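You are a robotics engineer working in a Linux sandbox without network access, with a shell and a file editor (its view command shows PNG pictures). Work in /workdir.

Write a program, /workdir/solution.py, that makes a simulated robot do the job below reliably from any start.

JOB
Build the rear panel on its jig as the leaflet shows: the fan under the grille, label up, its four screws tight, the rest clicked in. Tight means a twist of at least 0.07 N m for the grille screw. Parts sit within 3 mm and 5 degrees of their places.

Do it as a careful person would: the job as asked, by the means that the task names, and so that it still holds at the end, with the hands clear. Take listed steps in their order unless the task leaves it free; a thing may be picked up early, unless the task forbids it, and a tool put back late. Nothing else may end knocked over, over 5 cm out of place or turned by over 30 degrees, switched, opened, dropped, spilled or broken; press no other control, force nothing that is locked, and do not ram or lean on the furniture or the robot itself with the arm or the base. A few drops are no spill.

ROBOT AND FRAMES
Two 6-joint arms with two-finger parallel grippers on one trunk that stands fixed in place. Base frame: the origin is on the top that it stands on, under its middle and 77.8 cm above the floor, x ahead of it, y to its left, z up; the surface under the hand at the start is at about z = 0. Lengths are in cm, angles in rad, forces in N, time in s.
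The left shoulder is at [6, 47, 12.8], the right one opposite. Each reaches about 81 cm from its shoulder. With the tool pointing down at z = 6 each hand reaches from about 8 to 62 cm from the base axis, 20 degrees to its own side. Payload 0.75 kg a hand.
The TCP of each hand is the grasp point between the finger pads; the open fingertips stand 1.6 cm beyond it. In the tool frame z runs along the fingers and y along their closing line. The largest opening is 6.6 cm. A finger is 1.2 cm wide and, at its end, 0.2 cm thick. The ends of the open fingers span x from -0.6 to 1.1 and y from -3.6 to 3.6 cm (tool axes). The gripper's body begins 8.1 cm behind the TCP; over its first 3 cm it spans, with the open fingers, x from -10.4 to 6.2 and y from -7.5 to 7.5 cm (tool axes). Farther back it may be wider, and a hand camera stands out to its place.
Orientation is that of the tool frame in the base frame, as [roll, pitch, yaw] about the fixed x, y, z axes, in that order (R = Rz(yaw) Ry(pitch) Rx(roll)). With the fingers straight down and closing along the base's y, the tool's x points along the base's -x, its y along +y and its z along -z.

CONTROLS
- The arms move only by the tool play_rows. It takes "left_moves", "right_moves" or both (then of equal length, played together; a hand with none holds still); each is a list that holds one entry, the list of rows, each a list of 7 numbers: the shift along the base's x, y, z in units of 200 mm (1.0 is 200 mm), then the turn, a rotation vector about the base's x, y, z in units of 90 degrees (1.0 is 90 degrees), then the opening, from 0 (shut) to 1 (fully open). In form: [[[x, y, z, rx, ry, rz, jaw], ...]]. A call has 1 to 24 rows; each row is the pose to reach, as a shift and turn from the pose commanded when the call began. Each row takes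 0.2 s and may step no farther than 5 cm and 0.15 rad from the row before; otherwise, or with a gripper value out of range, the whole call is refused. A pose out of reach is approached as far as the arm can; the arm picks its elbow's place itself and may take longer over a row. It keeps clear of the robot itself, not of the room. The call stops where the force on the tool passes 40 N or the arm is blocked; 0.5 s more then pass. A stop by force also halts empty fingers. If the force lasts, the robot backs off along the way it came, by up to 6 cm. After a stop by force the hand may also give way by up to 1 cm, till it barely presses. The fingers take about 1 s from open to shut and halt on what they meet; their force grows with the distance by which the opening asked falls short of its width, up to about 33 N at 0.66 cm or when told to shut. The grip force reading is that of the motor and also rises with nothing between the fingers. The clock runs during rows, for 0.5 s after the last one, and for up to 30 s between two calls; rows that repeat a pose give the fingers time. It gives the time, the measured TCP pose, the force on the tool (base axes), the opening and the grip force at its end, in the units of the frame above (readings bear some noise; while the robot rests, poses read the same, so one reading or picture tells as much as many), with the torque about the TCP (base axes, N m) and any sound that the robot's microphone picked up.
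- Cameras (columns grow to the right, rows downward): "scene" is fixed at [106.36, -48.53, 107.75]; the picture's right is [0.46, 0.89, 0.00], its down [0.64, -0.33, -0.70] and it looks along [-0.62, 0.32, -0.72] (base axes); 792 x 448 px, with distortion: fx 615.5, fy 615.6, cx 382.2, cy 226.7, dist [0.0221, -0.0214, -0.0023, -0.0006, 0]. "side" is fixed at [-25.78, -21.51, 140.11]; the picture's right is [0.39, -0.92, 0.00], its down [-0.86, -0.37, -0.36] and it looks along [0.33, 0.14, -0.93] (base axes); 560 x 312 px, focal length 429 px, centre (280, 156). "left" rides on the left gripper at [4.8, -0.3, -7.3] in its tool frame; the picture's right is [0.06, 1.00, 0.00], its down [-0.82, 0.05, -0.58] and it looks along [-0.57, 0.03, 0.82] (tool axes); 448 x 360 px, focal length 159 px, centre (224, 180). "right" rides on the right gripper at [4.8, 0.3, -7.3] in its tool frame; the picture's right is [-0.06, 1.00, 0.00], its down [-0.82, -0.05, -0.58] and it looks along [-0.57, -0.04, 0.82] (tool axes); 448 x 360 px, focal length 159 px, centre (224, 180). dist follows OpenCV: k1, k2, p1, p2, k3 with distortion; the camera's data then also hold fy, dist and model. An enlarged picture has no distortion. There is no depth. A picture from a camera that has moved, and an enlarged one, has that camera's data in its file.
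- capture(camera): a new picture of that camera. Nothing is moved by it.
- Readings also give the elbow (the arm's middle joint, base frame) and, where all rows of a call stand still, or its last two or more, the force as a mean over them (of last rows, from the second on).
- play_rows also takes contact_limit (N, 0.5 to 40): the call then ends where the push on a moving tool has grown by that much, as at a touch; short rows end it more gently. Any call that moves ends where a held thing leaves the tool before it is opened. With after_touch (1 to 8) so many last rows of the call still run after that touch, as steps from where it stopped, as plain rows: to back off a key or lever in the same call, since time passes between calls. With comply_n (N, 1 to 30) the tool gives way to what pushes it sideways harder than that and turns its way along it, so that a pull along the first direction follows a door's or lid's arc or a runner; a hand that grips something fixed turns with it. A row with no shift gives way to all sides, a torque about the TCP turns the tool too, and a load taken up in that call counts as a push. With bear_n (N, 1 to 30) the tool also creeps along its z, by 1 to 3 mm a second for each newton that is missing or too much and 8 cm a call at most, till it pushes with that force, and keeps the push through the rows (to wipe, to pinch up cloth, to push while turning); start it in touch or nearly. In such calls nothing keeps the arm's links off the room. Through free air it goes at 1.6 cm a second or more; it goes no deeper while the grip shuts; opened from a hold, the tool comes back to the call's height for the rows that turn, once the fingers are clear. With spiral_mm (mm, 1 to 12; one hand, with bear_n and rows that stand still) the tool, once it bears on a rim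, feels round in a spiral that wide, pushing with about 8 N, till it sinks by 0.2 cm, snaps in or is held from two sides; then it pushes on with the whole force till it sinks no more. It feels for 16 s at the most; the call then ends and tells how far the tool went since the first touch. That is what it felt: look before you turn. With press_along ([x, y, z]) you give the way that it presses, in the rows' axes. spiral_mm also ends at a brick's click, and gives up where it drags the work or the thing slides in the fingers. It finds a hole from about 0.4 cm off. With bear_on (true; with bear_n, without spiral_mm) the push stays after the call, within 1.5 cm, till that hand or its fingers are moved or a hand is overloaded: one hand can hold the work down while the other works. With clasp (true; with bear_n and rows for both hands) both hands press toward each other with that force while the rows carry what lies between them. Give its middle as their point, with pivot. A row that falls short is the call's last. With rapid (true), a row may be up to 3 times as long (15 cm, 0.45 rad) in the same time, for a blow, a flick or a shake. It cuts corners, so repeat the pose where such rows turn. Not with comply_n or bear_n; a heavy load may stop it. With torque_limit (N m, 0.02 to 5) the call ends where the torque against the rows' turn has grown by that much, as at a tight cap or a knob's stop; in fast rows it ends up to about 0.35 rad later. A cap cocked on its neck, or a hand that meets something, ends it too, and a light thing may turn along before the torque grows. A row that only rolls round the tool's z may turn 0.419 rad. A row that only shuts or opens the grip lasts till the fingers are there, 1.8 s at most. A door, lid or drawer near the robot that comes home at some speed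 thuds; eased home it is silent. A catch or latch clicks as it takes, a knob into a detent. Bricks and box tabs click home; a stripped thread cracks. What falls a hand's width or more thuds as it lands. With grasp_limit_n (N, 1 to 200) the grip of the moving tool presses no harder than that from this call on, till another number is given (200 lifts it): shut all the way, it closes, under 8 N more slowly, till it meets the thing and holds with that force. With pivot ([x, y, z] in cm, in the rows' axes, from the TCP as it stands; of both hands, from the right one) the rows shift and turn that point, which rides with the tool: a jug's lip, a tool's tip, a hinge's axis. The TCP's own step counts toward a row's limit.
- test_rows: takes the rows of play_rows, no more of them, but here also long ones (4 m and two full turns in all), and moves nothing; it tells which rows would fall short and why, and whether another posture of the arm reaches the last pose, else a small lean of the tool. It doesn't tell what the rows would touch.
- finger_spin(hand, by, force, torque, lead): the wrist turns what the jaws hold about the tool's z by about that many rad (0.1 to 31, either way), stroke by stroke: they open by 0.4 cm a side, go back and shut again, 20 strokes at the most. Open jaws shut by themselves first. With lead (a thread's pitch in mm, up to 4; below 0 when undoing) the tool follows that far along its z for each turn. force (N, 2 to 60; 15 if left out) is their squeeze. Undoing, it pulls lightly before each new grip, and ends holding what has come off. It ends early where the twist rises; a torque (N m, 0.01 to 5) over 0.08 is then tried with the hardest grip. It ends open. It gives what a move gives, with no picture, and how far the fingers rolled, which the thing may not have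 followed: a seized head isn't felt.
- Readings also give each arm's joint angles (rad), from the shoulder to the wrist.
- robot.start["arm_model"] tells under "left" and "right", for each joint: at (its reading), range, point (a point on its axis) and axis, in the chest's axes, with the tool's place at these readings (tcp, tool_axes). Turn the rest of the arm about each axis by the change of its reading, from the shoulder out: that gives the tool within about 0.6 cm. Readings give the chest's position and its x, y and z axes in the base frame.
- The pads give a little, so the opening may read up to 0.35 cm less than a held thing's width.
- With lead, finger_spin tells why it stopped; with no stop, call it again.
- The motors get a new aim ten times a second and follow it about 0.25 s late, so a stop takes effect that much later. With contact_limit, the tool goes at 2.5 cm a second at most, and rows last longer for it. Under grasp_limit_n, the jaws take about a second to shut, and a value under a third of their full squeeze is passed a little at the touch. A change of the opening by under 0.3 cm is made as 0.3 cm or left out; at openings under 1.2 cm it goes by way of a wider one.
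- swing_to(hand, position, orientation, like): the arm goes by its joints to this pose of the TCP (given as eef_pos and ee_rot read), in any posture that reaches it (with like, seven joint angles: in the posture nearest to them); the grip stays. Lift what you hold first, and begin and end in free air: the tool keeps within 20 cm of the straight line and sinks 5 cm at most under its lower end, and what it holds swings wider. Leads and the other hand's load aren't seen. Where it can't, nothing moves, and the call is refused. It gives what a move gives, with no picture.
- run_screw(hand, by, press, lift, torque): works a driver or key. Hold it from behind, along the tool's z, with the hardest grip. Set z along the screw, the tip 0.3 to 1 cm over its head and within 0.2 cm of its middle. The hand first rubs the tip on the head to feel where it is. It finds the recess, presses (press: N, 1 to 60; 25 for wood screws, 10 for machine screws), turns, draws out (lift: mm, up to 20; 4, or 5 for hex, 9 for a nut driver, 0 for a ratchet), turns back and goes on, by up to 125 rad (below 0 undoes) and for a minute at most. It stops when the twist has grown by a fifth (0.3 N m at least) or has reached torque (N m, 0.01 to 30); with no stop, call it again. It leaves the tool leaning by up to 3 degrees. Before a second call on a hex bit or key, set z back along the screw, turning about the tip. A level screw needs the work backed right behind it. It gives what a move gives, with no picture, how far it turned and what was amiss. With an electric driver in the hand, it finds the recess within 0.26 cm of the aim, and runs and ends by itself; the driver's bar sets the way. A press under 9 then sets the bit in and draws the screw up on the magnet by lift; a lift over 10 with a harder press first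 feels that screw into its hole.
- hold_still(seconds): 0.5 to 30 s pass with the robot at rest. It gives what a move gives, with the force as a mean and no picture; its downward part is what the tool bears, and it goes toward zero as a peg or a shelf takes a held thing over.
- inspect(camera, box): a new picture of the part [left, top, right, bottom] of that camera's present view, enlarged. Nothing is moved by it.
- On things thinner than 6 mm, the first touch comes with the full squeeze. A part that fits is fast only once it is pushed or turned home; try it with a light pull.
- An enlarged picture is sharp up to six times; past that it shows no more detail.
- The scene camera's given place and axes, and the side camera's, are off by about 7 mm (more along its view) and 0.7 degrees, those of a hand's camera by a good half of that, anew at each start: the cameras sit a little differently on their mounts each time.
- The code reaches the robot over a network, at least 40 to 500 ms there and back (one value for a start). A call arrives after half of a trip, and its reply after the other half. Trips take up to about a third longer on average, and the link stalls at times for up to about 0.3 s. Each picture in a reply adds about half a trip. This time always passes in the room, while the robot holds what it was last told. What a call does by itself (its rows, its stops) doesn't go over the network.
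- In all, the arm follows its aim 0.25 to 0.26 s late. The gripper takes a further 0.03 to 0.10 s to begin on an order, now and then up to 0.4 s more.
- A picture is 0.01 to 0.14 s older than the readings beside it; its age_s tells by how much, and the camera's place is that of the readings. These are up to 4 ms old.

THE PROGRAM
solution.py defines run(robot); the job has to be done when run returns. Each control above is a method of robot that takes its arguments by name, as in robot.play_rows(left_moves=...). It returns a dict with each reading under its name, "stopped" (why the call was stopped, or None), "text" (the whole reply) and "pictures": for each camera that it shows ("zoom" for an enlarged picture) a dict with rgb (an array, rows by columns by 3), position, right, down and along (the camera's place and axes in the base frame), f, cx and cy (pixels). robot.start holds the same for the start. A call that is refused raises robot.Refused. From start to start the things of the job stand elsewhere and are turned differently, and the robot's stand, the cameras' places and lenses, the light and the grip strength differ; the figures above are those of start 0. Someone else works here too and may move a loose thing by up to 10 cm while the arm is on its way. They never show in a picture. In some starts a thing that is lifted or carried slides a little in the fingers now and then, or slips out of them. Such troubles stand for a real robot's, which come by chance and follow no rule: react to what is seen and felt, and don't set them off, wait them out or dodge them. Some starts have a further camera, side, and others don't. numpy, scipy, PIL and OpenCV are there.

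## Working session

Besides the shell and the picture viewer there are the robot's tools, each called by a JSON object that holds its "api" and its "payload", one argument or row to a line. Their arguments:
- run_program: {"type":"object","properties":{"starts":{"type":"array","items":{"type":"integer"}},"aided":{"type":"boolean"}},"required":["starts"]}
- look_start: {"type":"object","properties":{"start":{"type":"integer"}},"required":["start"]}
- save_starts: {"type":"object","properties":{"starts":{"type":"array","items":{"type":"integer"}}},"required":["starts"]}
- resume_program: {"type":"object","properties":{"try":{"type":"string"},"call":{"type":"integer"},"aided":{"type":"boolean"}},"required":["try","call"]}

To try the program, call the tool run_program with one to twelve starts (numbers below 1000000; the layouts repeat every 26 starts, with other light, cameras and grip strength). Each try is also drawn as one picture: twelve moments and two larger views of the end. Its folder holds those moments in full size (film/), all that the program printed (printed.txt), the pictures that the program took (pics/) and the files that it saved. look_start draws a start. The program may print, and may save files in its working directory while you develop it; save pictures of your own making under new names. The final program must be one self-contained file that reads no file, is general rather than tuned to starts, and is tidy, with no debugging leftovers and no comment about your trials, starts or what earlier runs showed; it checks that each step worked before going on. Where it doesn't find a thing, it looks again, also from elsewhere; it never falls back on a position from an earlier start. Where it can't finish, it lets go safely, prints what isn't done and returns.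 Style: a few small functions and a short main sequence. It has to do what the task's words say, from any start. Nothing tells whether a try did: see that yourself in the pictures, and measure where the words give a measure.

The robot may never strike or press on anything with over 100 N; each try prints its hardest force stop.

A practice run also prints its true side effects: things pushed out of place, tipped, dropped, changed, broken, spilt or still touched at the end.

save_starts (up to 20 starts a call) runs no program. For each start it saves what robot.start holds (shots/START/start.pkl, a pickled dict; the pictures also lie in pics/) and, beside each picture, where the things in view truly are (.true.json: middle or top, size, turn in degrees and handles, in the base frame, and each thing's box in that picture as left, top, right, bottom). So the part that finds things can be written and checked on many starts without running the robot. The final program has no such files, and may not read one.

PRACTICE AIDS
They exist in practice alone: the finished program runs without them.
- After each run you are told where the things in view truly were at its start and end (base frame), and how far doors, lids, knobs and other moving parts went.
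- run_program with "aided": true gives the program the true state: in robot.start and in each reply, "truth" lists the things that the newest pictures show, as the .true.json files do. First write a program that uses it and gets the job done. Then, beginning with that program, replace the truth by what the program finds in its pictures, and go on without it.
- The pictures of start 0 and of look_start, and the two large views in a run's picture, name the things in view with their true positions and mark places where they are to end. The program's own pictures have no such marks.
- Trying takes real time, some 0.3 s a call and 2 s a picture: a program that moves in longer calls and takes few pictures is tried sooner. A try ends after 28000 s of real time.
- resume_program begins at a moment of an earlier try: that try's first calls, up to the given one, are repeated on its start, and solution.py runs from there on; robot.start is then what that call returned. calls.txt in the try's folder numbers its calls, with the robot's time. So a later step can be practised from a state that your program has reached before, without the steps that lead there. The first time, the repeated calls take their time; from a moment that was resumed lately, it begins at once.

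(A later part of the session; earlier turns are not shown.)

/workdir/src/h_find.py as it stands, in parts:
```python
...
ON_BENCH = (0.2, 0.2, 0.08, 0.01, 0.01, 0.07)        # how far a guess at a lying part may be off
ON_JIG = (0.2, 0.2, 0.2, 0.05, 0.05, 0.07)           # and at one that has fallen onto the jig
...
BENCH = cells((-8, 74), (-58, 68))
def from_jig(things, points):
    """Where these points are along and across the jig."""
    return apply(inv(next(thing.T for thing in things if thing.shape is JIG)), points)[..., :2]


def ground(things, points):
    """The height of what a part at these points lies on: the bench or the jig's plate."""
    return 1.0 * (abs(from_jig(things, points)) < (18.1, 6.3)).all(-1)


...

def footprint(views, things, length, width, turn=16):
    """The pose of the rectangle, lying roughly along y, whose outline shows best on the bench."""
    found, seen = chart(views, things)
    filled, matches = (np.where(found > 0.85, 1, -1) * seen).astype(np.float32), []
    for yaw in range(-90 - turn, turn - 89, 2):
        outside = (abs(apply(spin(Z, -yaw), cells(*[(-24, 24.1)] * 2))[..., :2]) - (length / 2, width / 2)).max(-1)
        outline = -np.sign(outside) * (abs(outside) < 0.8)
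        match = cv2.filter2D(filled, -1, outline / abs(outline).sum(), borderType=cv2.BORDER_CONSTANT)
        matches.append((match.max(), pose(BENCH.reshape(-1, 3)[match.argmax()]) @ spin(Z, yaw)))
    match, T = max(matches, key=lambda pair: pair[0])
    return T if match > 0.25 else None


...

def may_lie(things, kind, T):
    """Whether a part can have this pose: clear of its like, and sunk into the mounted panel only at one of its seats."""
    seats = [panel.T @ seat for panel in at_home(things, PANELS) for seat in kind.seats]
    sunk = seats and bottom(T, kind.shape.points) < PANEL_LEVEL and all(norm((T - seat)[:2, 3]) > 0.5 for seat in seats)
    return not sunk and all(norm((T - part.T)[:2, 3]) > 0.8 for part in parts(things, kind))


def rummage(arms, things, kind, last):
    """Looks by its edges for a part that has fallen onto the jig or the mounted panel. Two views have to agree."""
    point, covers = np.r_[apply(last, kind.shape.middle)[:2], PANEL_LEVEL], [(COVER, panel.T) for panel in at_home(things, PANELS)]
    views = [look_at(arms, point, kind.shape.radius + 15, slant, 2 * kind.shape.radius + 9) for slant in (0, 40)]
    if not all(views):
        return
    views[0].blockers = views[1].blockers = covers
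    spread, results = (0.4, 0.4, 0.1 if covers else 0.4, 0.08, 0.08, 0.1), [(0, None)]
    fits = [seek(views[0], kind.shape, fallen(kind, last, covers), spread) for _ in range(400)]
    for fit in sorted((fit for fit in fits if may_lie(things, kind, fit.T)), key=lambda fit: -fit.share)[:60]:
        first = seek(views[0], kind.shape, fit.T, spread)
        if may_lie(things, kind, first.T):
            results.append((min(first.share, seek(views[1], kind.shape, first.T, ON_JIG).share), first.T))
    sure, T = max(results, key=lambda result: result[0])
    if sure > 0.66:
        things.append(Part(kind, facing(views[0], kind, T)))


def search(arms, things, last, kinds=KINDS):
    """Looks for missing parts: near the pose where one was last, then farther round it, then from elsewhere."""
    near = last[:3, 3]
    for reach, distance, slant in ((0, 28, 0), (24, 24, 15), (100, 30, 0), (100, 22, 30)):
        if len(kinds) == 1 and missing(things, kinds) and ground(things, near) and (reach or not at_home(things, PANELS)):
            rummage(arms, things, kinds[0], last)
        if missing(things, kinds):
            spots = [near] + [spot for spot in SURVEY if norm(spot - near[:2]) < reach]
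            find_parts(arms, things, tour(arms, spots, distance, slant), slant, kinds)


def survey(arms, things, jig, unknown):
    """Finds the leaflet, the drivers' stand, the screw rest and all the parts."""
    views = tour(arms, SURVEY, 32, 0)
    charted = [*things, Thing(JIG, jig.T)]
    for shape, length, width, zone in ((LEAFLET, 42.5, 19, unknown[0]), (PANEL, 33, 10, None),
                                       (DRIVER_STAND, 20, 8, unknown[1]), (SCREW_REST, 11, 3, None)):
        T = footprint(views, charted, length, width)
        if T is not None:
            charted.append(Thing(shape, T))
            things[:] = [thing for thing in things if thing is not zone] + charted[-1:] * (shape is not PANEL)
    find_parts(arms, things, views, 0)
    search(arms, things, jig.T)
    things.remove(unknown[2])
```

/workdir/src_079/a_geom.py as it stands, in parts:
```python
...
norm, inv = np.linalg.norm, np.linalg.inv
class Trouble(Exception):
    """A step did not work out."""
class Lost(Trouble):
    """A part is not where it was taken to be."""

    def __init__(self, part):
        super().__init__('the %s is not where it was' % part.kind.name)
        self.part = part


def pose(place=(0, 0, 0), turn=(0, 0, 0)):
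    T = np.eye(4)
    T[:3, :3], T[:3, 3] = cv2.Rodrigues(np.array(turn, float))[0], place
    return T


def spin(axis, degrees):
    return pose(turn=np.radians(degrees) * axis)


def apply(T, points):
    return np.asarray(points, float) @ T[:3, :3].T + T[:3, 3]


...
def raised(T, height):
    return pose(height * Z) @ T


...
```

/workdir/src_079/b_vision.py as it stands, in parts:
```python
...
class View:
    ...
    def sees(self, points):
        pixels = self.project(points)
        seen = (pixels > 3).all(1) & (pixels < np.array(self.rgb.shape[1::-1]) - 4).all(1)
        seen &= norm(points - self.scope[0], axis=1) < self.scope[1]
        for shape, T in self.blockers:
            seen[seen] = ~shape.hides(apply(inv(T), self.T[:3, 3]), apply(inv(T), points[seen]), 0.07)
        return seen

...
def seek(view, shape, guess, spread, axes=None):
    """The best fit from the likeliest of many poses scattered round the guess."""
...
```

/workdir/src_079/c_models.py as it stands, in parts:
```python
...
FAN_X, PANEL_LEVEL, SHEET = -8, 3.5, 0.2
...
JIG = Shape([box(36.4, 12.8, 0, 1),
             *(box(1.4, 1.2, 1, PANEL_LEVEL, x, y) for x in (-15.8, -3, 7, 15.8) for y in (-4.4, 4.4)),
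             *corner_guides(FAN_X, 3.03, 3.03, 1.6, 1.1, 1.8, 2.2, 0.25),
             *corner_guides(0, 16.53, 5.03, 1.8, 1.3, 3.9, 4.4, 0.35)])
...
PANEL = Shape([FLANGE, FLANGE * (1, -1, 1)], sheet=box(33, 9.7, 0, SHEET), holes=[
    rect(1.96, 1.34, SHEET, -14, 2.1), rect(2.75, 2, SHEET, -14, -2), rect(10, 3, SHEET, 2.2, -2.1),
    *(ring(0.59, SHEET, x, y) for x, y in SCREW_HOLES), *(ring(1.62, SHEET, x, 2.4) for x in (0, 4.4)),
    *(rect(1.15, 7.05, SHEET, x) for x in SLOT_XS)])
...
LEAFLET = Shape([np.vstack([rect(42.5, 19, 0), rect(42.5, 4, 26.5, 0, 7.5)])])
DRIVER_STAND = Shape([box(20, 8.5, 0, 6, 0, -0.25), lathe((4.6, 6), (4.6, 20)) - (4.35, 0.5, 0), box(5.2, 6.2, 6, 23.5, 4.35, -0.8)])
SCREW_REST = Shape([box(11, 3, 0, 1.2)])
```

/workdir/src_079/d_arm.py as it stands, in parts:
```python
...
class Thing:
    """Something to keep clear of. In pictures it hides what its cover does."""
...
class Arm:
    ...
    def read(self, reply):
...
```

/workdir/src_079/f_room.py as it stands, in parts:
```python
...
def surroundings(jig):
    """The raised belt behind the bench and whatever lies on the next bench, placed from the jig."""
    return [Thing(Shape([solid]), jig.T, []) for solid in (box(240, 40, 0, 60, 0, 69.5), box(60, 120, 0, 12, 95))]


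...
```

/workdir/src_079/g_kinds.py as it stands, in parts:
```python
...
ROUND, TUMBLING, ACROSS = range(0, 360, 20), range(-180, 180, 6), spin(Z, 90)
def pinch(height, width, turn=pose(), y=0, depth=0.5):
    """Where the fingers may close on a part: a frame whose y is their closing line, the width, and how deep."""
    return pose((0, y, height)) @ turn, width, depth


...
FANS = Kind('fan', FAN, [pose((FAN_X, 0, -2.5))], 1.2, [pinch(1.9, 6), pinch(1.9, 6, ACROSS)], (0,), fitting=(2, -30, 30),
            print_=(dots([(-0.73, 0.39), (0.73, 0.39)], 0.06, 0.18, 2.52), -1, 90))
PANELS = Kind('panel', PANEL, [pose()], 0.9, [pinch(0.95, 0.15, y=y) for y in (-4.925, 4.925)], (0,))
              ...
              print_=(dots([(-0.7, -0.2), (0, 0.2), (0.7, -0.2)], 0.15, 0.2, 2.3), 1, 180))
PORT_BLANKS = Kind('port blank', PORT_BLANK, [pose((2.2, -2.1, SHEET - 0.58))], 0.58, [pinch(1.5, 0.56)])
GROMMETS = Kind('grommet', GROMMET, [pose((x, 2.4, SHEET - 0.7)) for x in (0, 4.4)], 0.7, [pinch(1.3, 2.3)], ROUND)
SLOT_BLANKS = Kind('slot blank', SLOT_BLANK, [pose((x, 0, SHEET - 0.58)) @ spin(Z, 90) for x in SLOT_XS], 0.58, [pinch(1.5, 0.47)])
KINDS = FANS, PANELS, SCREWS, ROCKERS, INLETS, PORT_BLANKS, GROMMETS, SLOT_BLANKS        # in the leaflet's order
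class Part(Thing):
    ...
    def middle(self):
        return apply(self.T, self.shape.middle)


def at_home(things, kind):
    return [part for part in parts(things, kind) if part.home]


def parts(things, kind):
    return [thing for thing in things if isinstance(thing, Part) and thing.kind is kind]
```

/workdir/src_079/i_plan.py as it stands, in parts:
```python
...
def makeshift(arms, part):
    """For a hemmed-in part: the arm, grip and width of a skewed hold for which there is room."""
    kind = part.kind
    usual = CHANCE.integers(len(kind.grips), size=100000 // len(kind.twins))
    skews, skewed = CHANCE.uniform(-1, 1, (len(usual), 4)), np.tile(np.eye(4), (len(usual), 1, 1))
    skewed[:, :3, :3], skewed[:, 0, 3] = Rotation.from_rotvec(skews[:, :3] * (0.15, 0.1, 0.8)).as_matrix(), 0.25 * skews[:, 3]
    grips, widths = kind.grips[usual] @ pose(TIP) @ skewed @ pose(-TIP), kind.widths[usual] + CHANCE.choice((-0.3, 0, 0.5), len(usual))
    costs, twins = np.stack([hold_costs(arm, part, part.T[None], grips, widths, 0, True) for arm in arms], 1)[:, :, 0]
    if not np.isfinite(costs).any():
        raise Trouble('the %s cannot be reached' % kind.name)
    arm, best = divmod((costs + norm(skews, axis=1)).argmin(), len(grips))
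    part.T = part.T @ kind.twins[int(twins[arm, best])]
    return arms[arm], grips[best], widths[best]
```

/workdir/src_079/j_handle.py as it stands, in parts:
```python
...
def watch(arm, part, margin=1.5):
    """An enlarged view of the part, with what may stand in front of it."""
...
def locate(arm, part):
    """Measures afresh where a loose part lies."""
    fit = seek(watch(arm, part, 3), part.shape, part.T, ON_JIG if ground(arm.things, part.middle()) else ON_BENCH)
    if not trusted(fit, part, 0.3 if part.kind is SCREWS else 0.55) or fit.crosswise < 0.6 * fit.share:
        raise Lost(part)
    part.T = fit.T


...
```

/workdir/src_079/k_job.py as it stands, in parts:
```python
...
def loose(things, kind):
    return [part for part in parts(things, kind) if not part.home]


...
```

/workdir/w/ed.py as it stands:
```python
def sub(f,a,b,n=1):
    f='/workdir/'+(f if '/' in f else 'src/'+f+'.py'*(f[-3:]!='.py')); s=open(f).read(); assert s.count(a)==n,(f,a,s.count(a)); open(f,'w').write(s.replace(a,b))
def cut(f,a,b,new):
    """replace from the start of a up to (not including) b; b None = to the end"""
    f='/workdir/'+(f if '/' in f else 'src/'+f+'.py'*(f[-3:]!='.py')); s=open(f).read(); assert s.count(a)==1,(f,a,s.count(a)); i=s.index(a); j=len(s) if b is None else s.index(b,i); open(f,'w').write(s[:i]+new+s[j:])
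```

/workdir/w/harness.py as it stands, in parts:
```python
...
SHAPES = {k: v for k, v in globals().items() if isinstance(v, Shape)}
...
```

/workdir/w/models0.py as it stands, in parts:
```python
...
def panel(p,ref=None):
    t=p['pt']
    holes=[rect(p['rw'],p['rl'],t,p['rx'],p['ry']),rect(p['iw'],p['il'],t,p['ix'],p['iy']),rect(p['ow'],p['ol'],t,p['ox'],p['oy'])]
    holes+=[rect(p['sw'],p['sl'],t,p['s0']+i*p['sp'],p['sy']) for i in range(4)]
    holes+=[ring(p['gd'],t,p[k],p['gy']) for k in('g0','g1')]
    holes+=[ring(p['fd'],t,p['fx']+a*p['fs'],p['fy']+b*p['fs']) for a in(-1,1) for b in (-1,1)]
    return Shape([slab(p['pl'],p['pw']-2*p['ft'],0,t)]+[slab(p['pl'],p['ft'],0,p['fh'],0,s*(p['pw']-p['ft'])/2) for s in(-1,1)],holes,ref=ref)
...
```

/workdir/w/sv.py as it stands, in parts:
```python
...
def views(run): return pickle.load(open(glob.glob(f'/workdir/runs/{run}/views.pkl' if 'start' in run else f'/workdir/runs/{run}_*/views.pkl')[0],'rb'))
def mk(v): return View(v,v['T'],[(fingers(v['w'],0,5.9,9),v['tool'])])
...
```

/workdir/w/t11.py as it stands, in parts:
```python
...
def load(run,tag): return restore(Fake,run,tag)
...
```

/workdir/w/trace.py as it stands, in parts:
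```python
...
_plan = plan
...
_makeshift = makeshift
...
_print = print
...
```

```bash
cd /workdir && python - <<'EOF'
exec(open('/workdir/w/ed.py').read())
sub('a_geom', '''    """A part is not where it was taken to be."""

    def __init__(self, part):
        super().__init__('the %s is not where it was' % part.kind.name)''', '''    """A part has to be looked for afresh."""

    def __init__(self, part, why='is not where it was'):
        super().__init__('the %s %s' % (part.kind.name, why))''')
sub('i_plan', '''raise Trouble('the %s cannot be reached' % kind.name)''', '''raise Lost(part, 'cannot be reached')''')
sub('h_find', '''def footprint(views, things, length, width, turn=16):
    """The pose of the rectangle, lying roughly along y, whose outline shows best on the bench."""''', '''def footprint(views, things, length, width, turn=16, zone=True):
    """The pose of the rectangle, lying roughly along y, whose outline shows best in that zone of the bench."""''')
sub('h_find', '''match = cv2.filter2D(filled''', '''match = zone * cv2.filter2D(filled''')
sub('h_find', '''    charted = [*things, Thing(JIG, jig.T)]
    for shape, length, width, zone in ((LEAFLET, 42.5, 19, unknown[0]), (PANEL, 33, 10, None),
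                                       (DRIVER_STAND, 20, 8, unknown[1]), (SCREW_REST, 11, 3, None)):
        T = footprint(views, charted, length, width)
        if T is not None:
            charted.append(Thing(shape, T))
            things[:] = [thing for thing in things if thing is not zone] + charted[-1:] * (shape is not PANEL)
''', '''    charted, past_jig = [*things, Thing(JIG, jig.T)], from_jig(things, BENCH)[..., 0] > 20
    for shape, size, zone, stand_by in ((LEAFLET, (42.5, 19), True, unknown[0]), (PANEL, (33, 10), True, None),
                                        (DRIVER_STAND, (20, 8), past_jig, unknown[1]), (SCREW_REST, (11, 3), past_jig, None)):
        T = footprint(views, charted, *size, zone=zone)
        if T is not None:
            charted.append(Thing(shape, T))
            things[:] = [thing for thing in things if thing is not stand_by] + charted[-1:] * (shape is not PANEL)
''')
cut('h_find', 'def may_lie(', 'def rummage(', '''def may_lie(things, kind, T):
    """Whether a part can have this pose: clear of its like, and sunk in nowhere but at its seats in the mounted panel."""
    points, seats = apply(T, kind.shape.points), [panel.T @ seat for panel in at_home(things, PANELS) for seat in kind.seats]
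    sunk = (points[:, 2] < (PANEL_LEVEL if seats else ground(things, points) - 0.15)).any()
    at_seat = any(norm((T - seat)[:2, 3]) < 0.5 for seat in seats)
    return (at_seat or not sunk) and all(norm((T - part.T)[:2, 3]) > 0.8 for part in parts(things, kind))


''')
sub('h_find', '''(reach or not at_home(things, PANELS))''', '''(reach or kinds[0] in (FANS, PANELS))''')
sub('j_handle', '''    """Measures afresh where a loose part lies."""
    fit = seek(watch(arm, part, 3), part.shape, part.T, ON_JIG if ground(arm.things, part.middle()) else ON_BENCH)
''', '''    """Measures afresh where a loose part lies, unless it is hidden from here."""
    view = watch(arm, part, 3)
    if part.kind is not PANELS and view.sees(apply(part.T, part.shape.points)).mean() < 0.35:
        return
    fit = seek(view, part.shape, part.T, ON_JIG if ground(arm.things, part.middle()) else ON_BENCH)
''')
sub('g_kinds', '''0.58, [pinch(1.5, 0.56)])''', '''0.58,
                   [pinch(1.5, 0.56), pinch(1.5, 4.4, ACROSS)], fitting=(1, -20, 20))''')
sub('g_kinds', '''0.58, [pinch(1.5, 0.47)])''', '''0.58,
                   [pinch(1.5, 0.47), pinch(1.5, 3.6, ACROSS)], fitting=(1, -20, 20))''')
EOF
cat w/ed.py; grep -n "def may_lie" -A10 src/h_find.py; ./build.sh exp/full.py
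cat > w/t41.py <<'EOF'
"""share of a part's corners in sight at locate()"""
exec(open('/workdir/w/t11.py').read())
import glob, collections
R=collections.defaultdict(list)
for r in sorted(glob.glob('/workdir/runs/077_*')):
    V=pickle.load(open(r+'/views.pkl','rb'))
    for f in pickle.load(open(r+'/fits.pkl','rb')):
        if f['args'] and (np.array_equal(f['args'][0],ON_BENCH) or np.array_equal(f['args'][0],ON_JIG)):
            v=mk(V[f['view']]); v.blockers+=[(SHAPES[n.upper()],T) for n,T in f['blockers'] if n.upper() in SHAPES]
            sh=SHAPES[f['shape'].upper()]; R[f['shape']].append((v.sees(apply(f['guess'],sh.points)).mean(),f['share']))
for k,a in R.items(): a=np.array(sorted(a)); _print(k,len(a),'lowest',a[:6,0],'shares',a[:6,1],'median %.2f'%np.median(a[:,0]))
EOF
python w/t41.py
```

```text
def sub(f,a,b,n=1):
    f='/workdir/'+(f if '/' in f else 'src/'+f+'.py'*(f[-3:]!='.py')); s=open(f).read(); assert s.count(a)==n,(f,a,s.count(a)); open(f,'w').write(s.replace(a,b))
def cut(f,a,b,new):
    """replace from the start of a up to (not including) b; b None = to the end"""
    f='/workdir/'+(f if '/' in f else 'src/'+f+'.py'*(f[-3:]!='.py')); s=open(f).read(); assert s.count(a)==1,(f,a,s.count(a)); i=s.index(a); j=len(s) if b is None else s.index(b,i); open(f,'w').write(s[:i]+new+s[j:])
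204:def may_lie(things, kind, T):
205-    """Whether a part can have this pose: clear of its like, and sunk in nowhere but at its seats in the mounted panel."""
206-    points, seats = apply(T, kind.shape.points), [panel.T @ seat for panel in at_home(things, PANELS) for seat in kind.seats]
207-    sunk = (points[:, 2] < (PANEL_LEVEL if seats else ground(things, points) - 0.15)).any()
208-    at_seat = any(norm((T - seat)[:2, 3]) < 0.5 for seat in seats)
209-    return (at_seat or not sunk) and all(norm((T - part.T)[:2, 3]) > 0.8 for part in parts(things, kind))
210-
211-
212-def rummage(arms, things, kind, last):
213-    """Looks by its edges for a part that has fallen onto the jig or the mounted panel. Two views have to agree."""
214-    point, covers = np.r_[apply(last, kind.shape.middle)[:2], PANEL_LEVEL], [(COVER, panel.T) for panel in at_home(things, PANELS)]
1884 solution.py
screw 135 lowest [0.78 0.91 0.91 0.91 0.91 0.91] shares [0.75 0.03 0.48 0.51 0.53 0.55] median 1.00
fan 12 lowest [1. 1. 1. 1. 1. 1.] shares [0.81 0.83 0.84 0.87 0.88 0.89] median 1.00
panel 13 lowest [0.25 0.25 0.25 0.25 0.25 0.25] shares [0.28 0.78 0.79 0.83 0.83 0.83] median 0.25
rocker 49 lowest [1. 1. 1. 1. 1. 1.] shares [0.3  0.48 0.54 0.56 0.59 0.6 ] median 1.00
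inlet 13 lowest [1. 1. 1. 1. 1. 1.] shares [0.   0.73 0.74 0.77 0.77 0.79] median 1.00
port_blank 12 lowest [0.75 0.75 0.75 0.75 0.75 0.79] shares [0.91 0.96 0.96 0.97 1.   0.9 ] median 0.79
grommet 37 lowest [1. 1. 1. 1. 1. 1.] shares [0.   0.67 0.7  0.71 0.76 0.77] median 1.00
slot_blank 120 lowest [0.82 0.82 0.93 0.93 0.93 0.93] shares [0.95 0.96 0.62 0.72 0.73 0.75] median 1.00
```

```bash
cd /workdir && sed -i 's/part.shape.points)).mean() < 0.35/part.shape.points)).mean() < 0.5/' src/j_handle.py && ./build.sh exp/full.py && cat > w/t42.py <<'EOF'
exec(open('/workdir/w/t11.py').read())
import glob
def tryit(arms,things,jig,p):
    kind=p.kind; r=_plan(arms,p,raised(jig.T,PANEL_LEVEL)@kind.seats[0],True,0)
    if r: return 'plan %s w%.1f final %s'%(r[0].side,kind.widths[r[1]],r[4])
    try: a,g,w=_makeshift(arms,p); return 'makeshift %s w%.1f'%(a.side,w)
    except Trouble: return 'FAIL'
for f in glob.glob('/workdir/w/mc?.pkl'):
    for o in pickle.load(open(f,'rb')):
        if o['o']=='FAIL' or o['o']=='makeshift' and 'blank' in o['kind']:
            arms,things,jig=load(o['run'],o['tag']); p=things[o['i']]; p.T=o['T']
            if not any(t.T is jig.T and t is not jig for t in things): things+=surroundings(jig)
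            _print(o['kind'],o['o'],p.middle().round(1),'->',tryit(arms,things,jig,p),flush=True)
arms,things,jig=load('077_start48','slotblank4'); p=loose(things,SLOT_BLANKS)[0]
for d in (0,-.5,.7): p.T=pose((5.6+d,2.8,0))@spin(Z,120); _print('62 case',d,tryit(arms,things,jig,p))
C=Counter()
for r in sorted(glob.glob('/workdir/runs/077_*')):
    arms,things,jig=load(r.split('/')[-1],'portblank1')
    for p in loose(things,SLOT_BLANKS)+loose(things,PORT_BLANKS): C[p.kind.name,tryit(arms,things,jig,p)]+=1
_print(C)
EOF
timeout 570 python w/t42.py
```

```text
1884 solution.py
slot blank makeshift [49.6  2.   0.8] -> plan left w3.6 final False
slot blank makeshift [13.5 -3.7  0.9] -> makeshift left w4.1
screw FAIL [  7.8 -35.3   0.4] -> FAIL
slot blank makeshift [-1.3 33.5  0.8] -> makeshift left w1.0
slot blank makeshift [29.5 -9.9  0.8] -> plan right w3.6 final False
grommet FAIL [ 24.4 -42.3   0.8] -> FAIL
slot blank FAIL [5.6 3.  0.8] -> plan left w3.6 final False
slot blank FAIL [50.4 15.2  0.8] -> plan left w3.6 final False
slot blank makeshift [56.1 36.4  0.8] -> plan left w3.6 final False
slot blank FAIL [12.9 37.   0.8] -> makeshift left w4.1
slot blank makeshift [54.2 22.7  0.8] -> plan left w3.6 final False
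slot blank makeshift [16.6 -2.9  0.8] -> plan right w3.6 final False
slot blank makeshift [17.9  7.5  0.8] -> plan left w3.6 final False
slot blank makeshift [17.6 -2.4  0.8] -> plan left w3.6 final False
slot blank makeshift [55.5 13.5  1. ] -> plan left w3.6 final False
screw FAIL [ 29.  -37.7   0.4] -> makeshift right w1.1
62 case 0 plan left w3.6 final False
62 case -0.5 makeshift right w4.1
62 case 0.7 plan right w3.6 final False
Counter({('slot blank', 'plan left w0.5 final False'): 17, ('slot blank', 'plan left w3.6 final False'): 16, ('port blank', 'plan left w0.6 final True'): 12, ('slot blank', 'plan left w0.5 final True'): 12, ('slot blank', 'plan right w0.5 final True'): 2, ('slot blank', 'plan right w3.6 final False'): 1})
```

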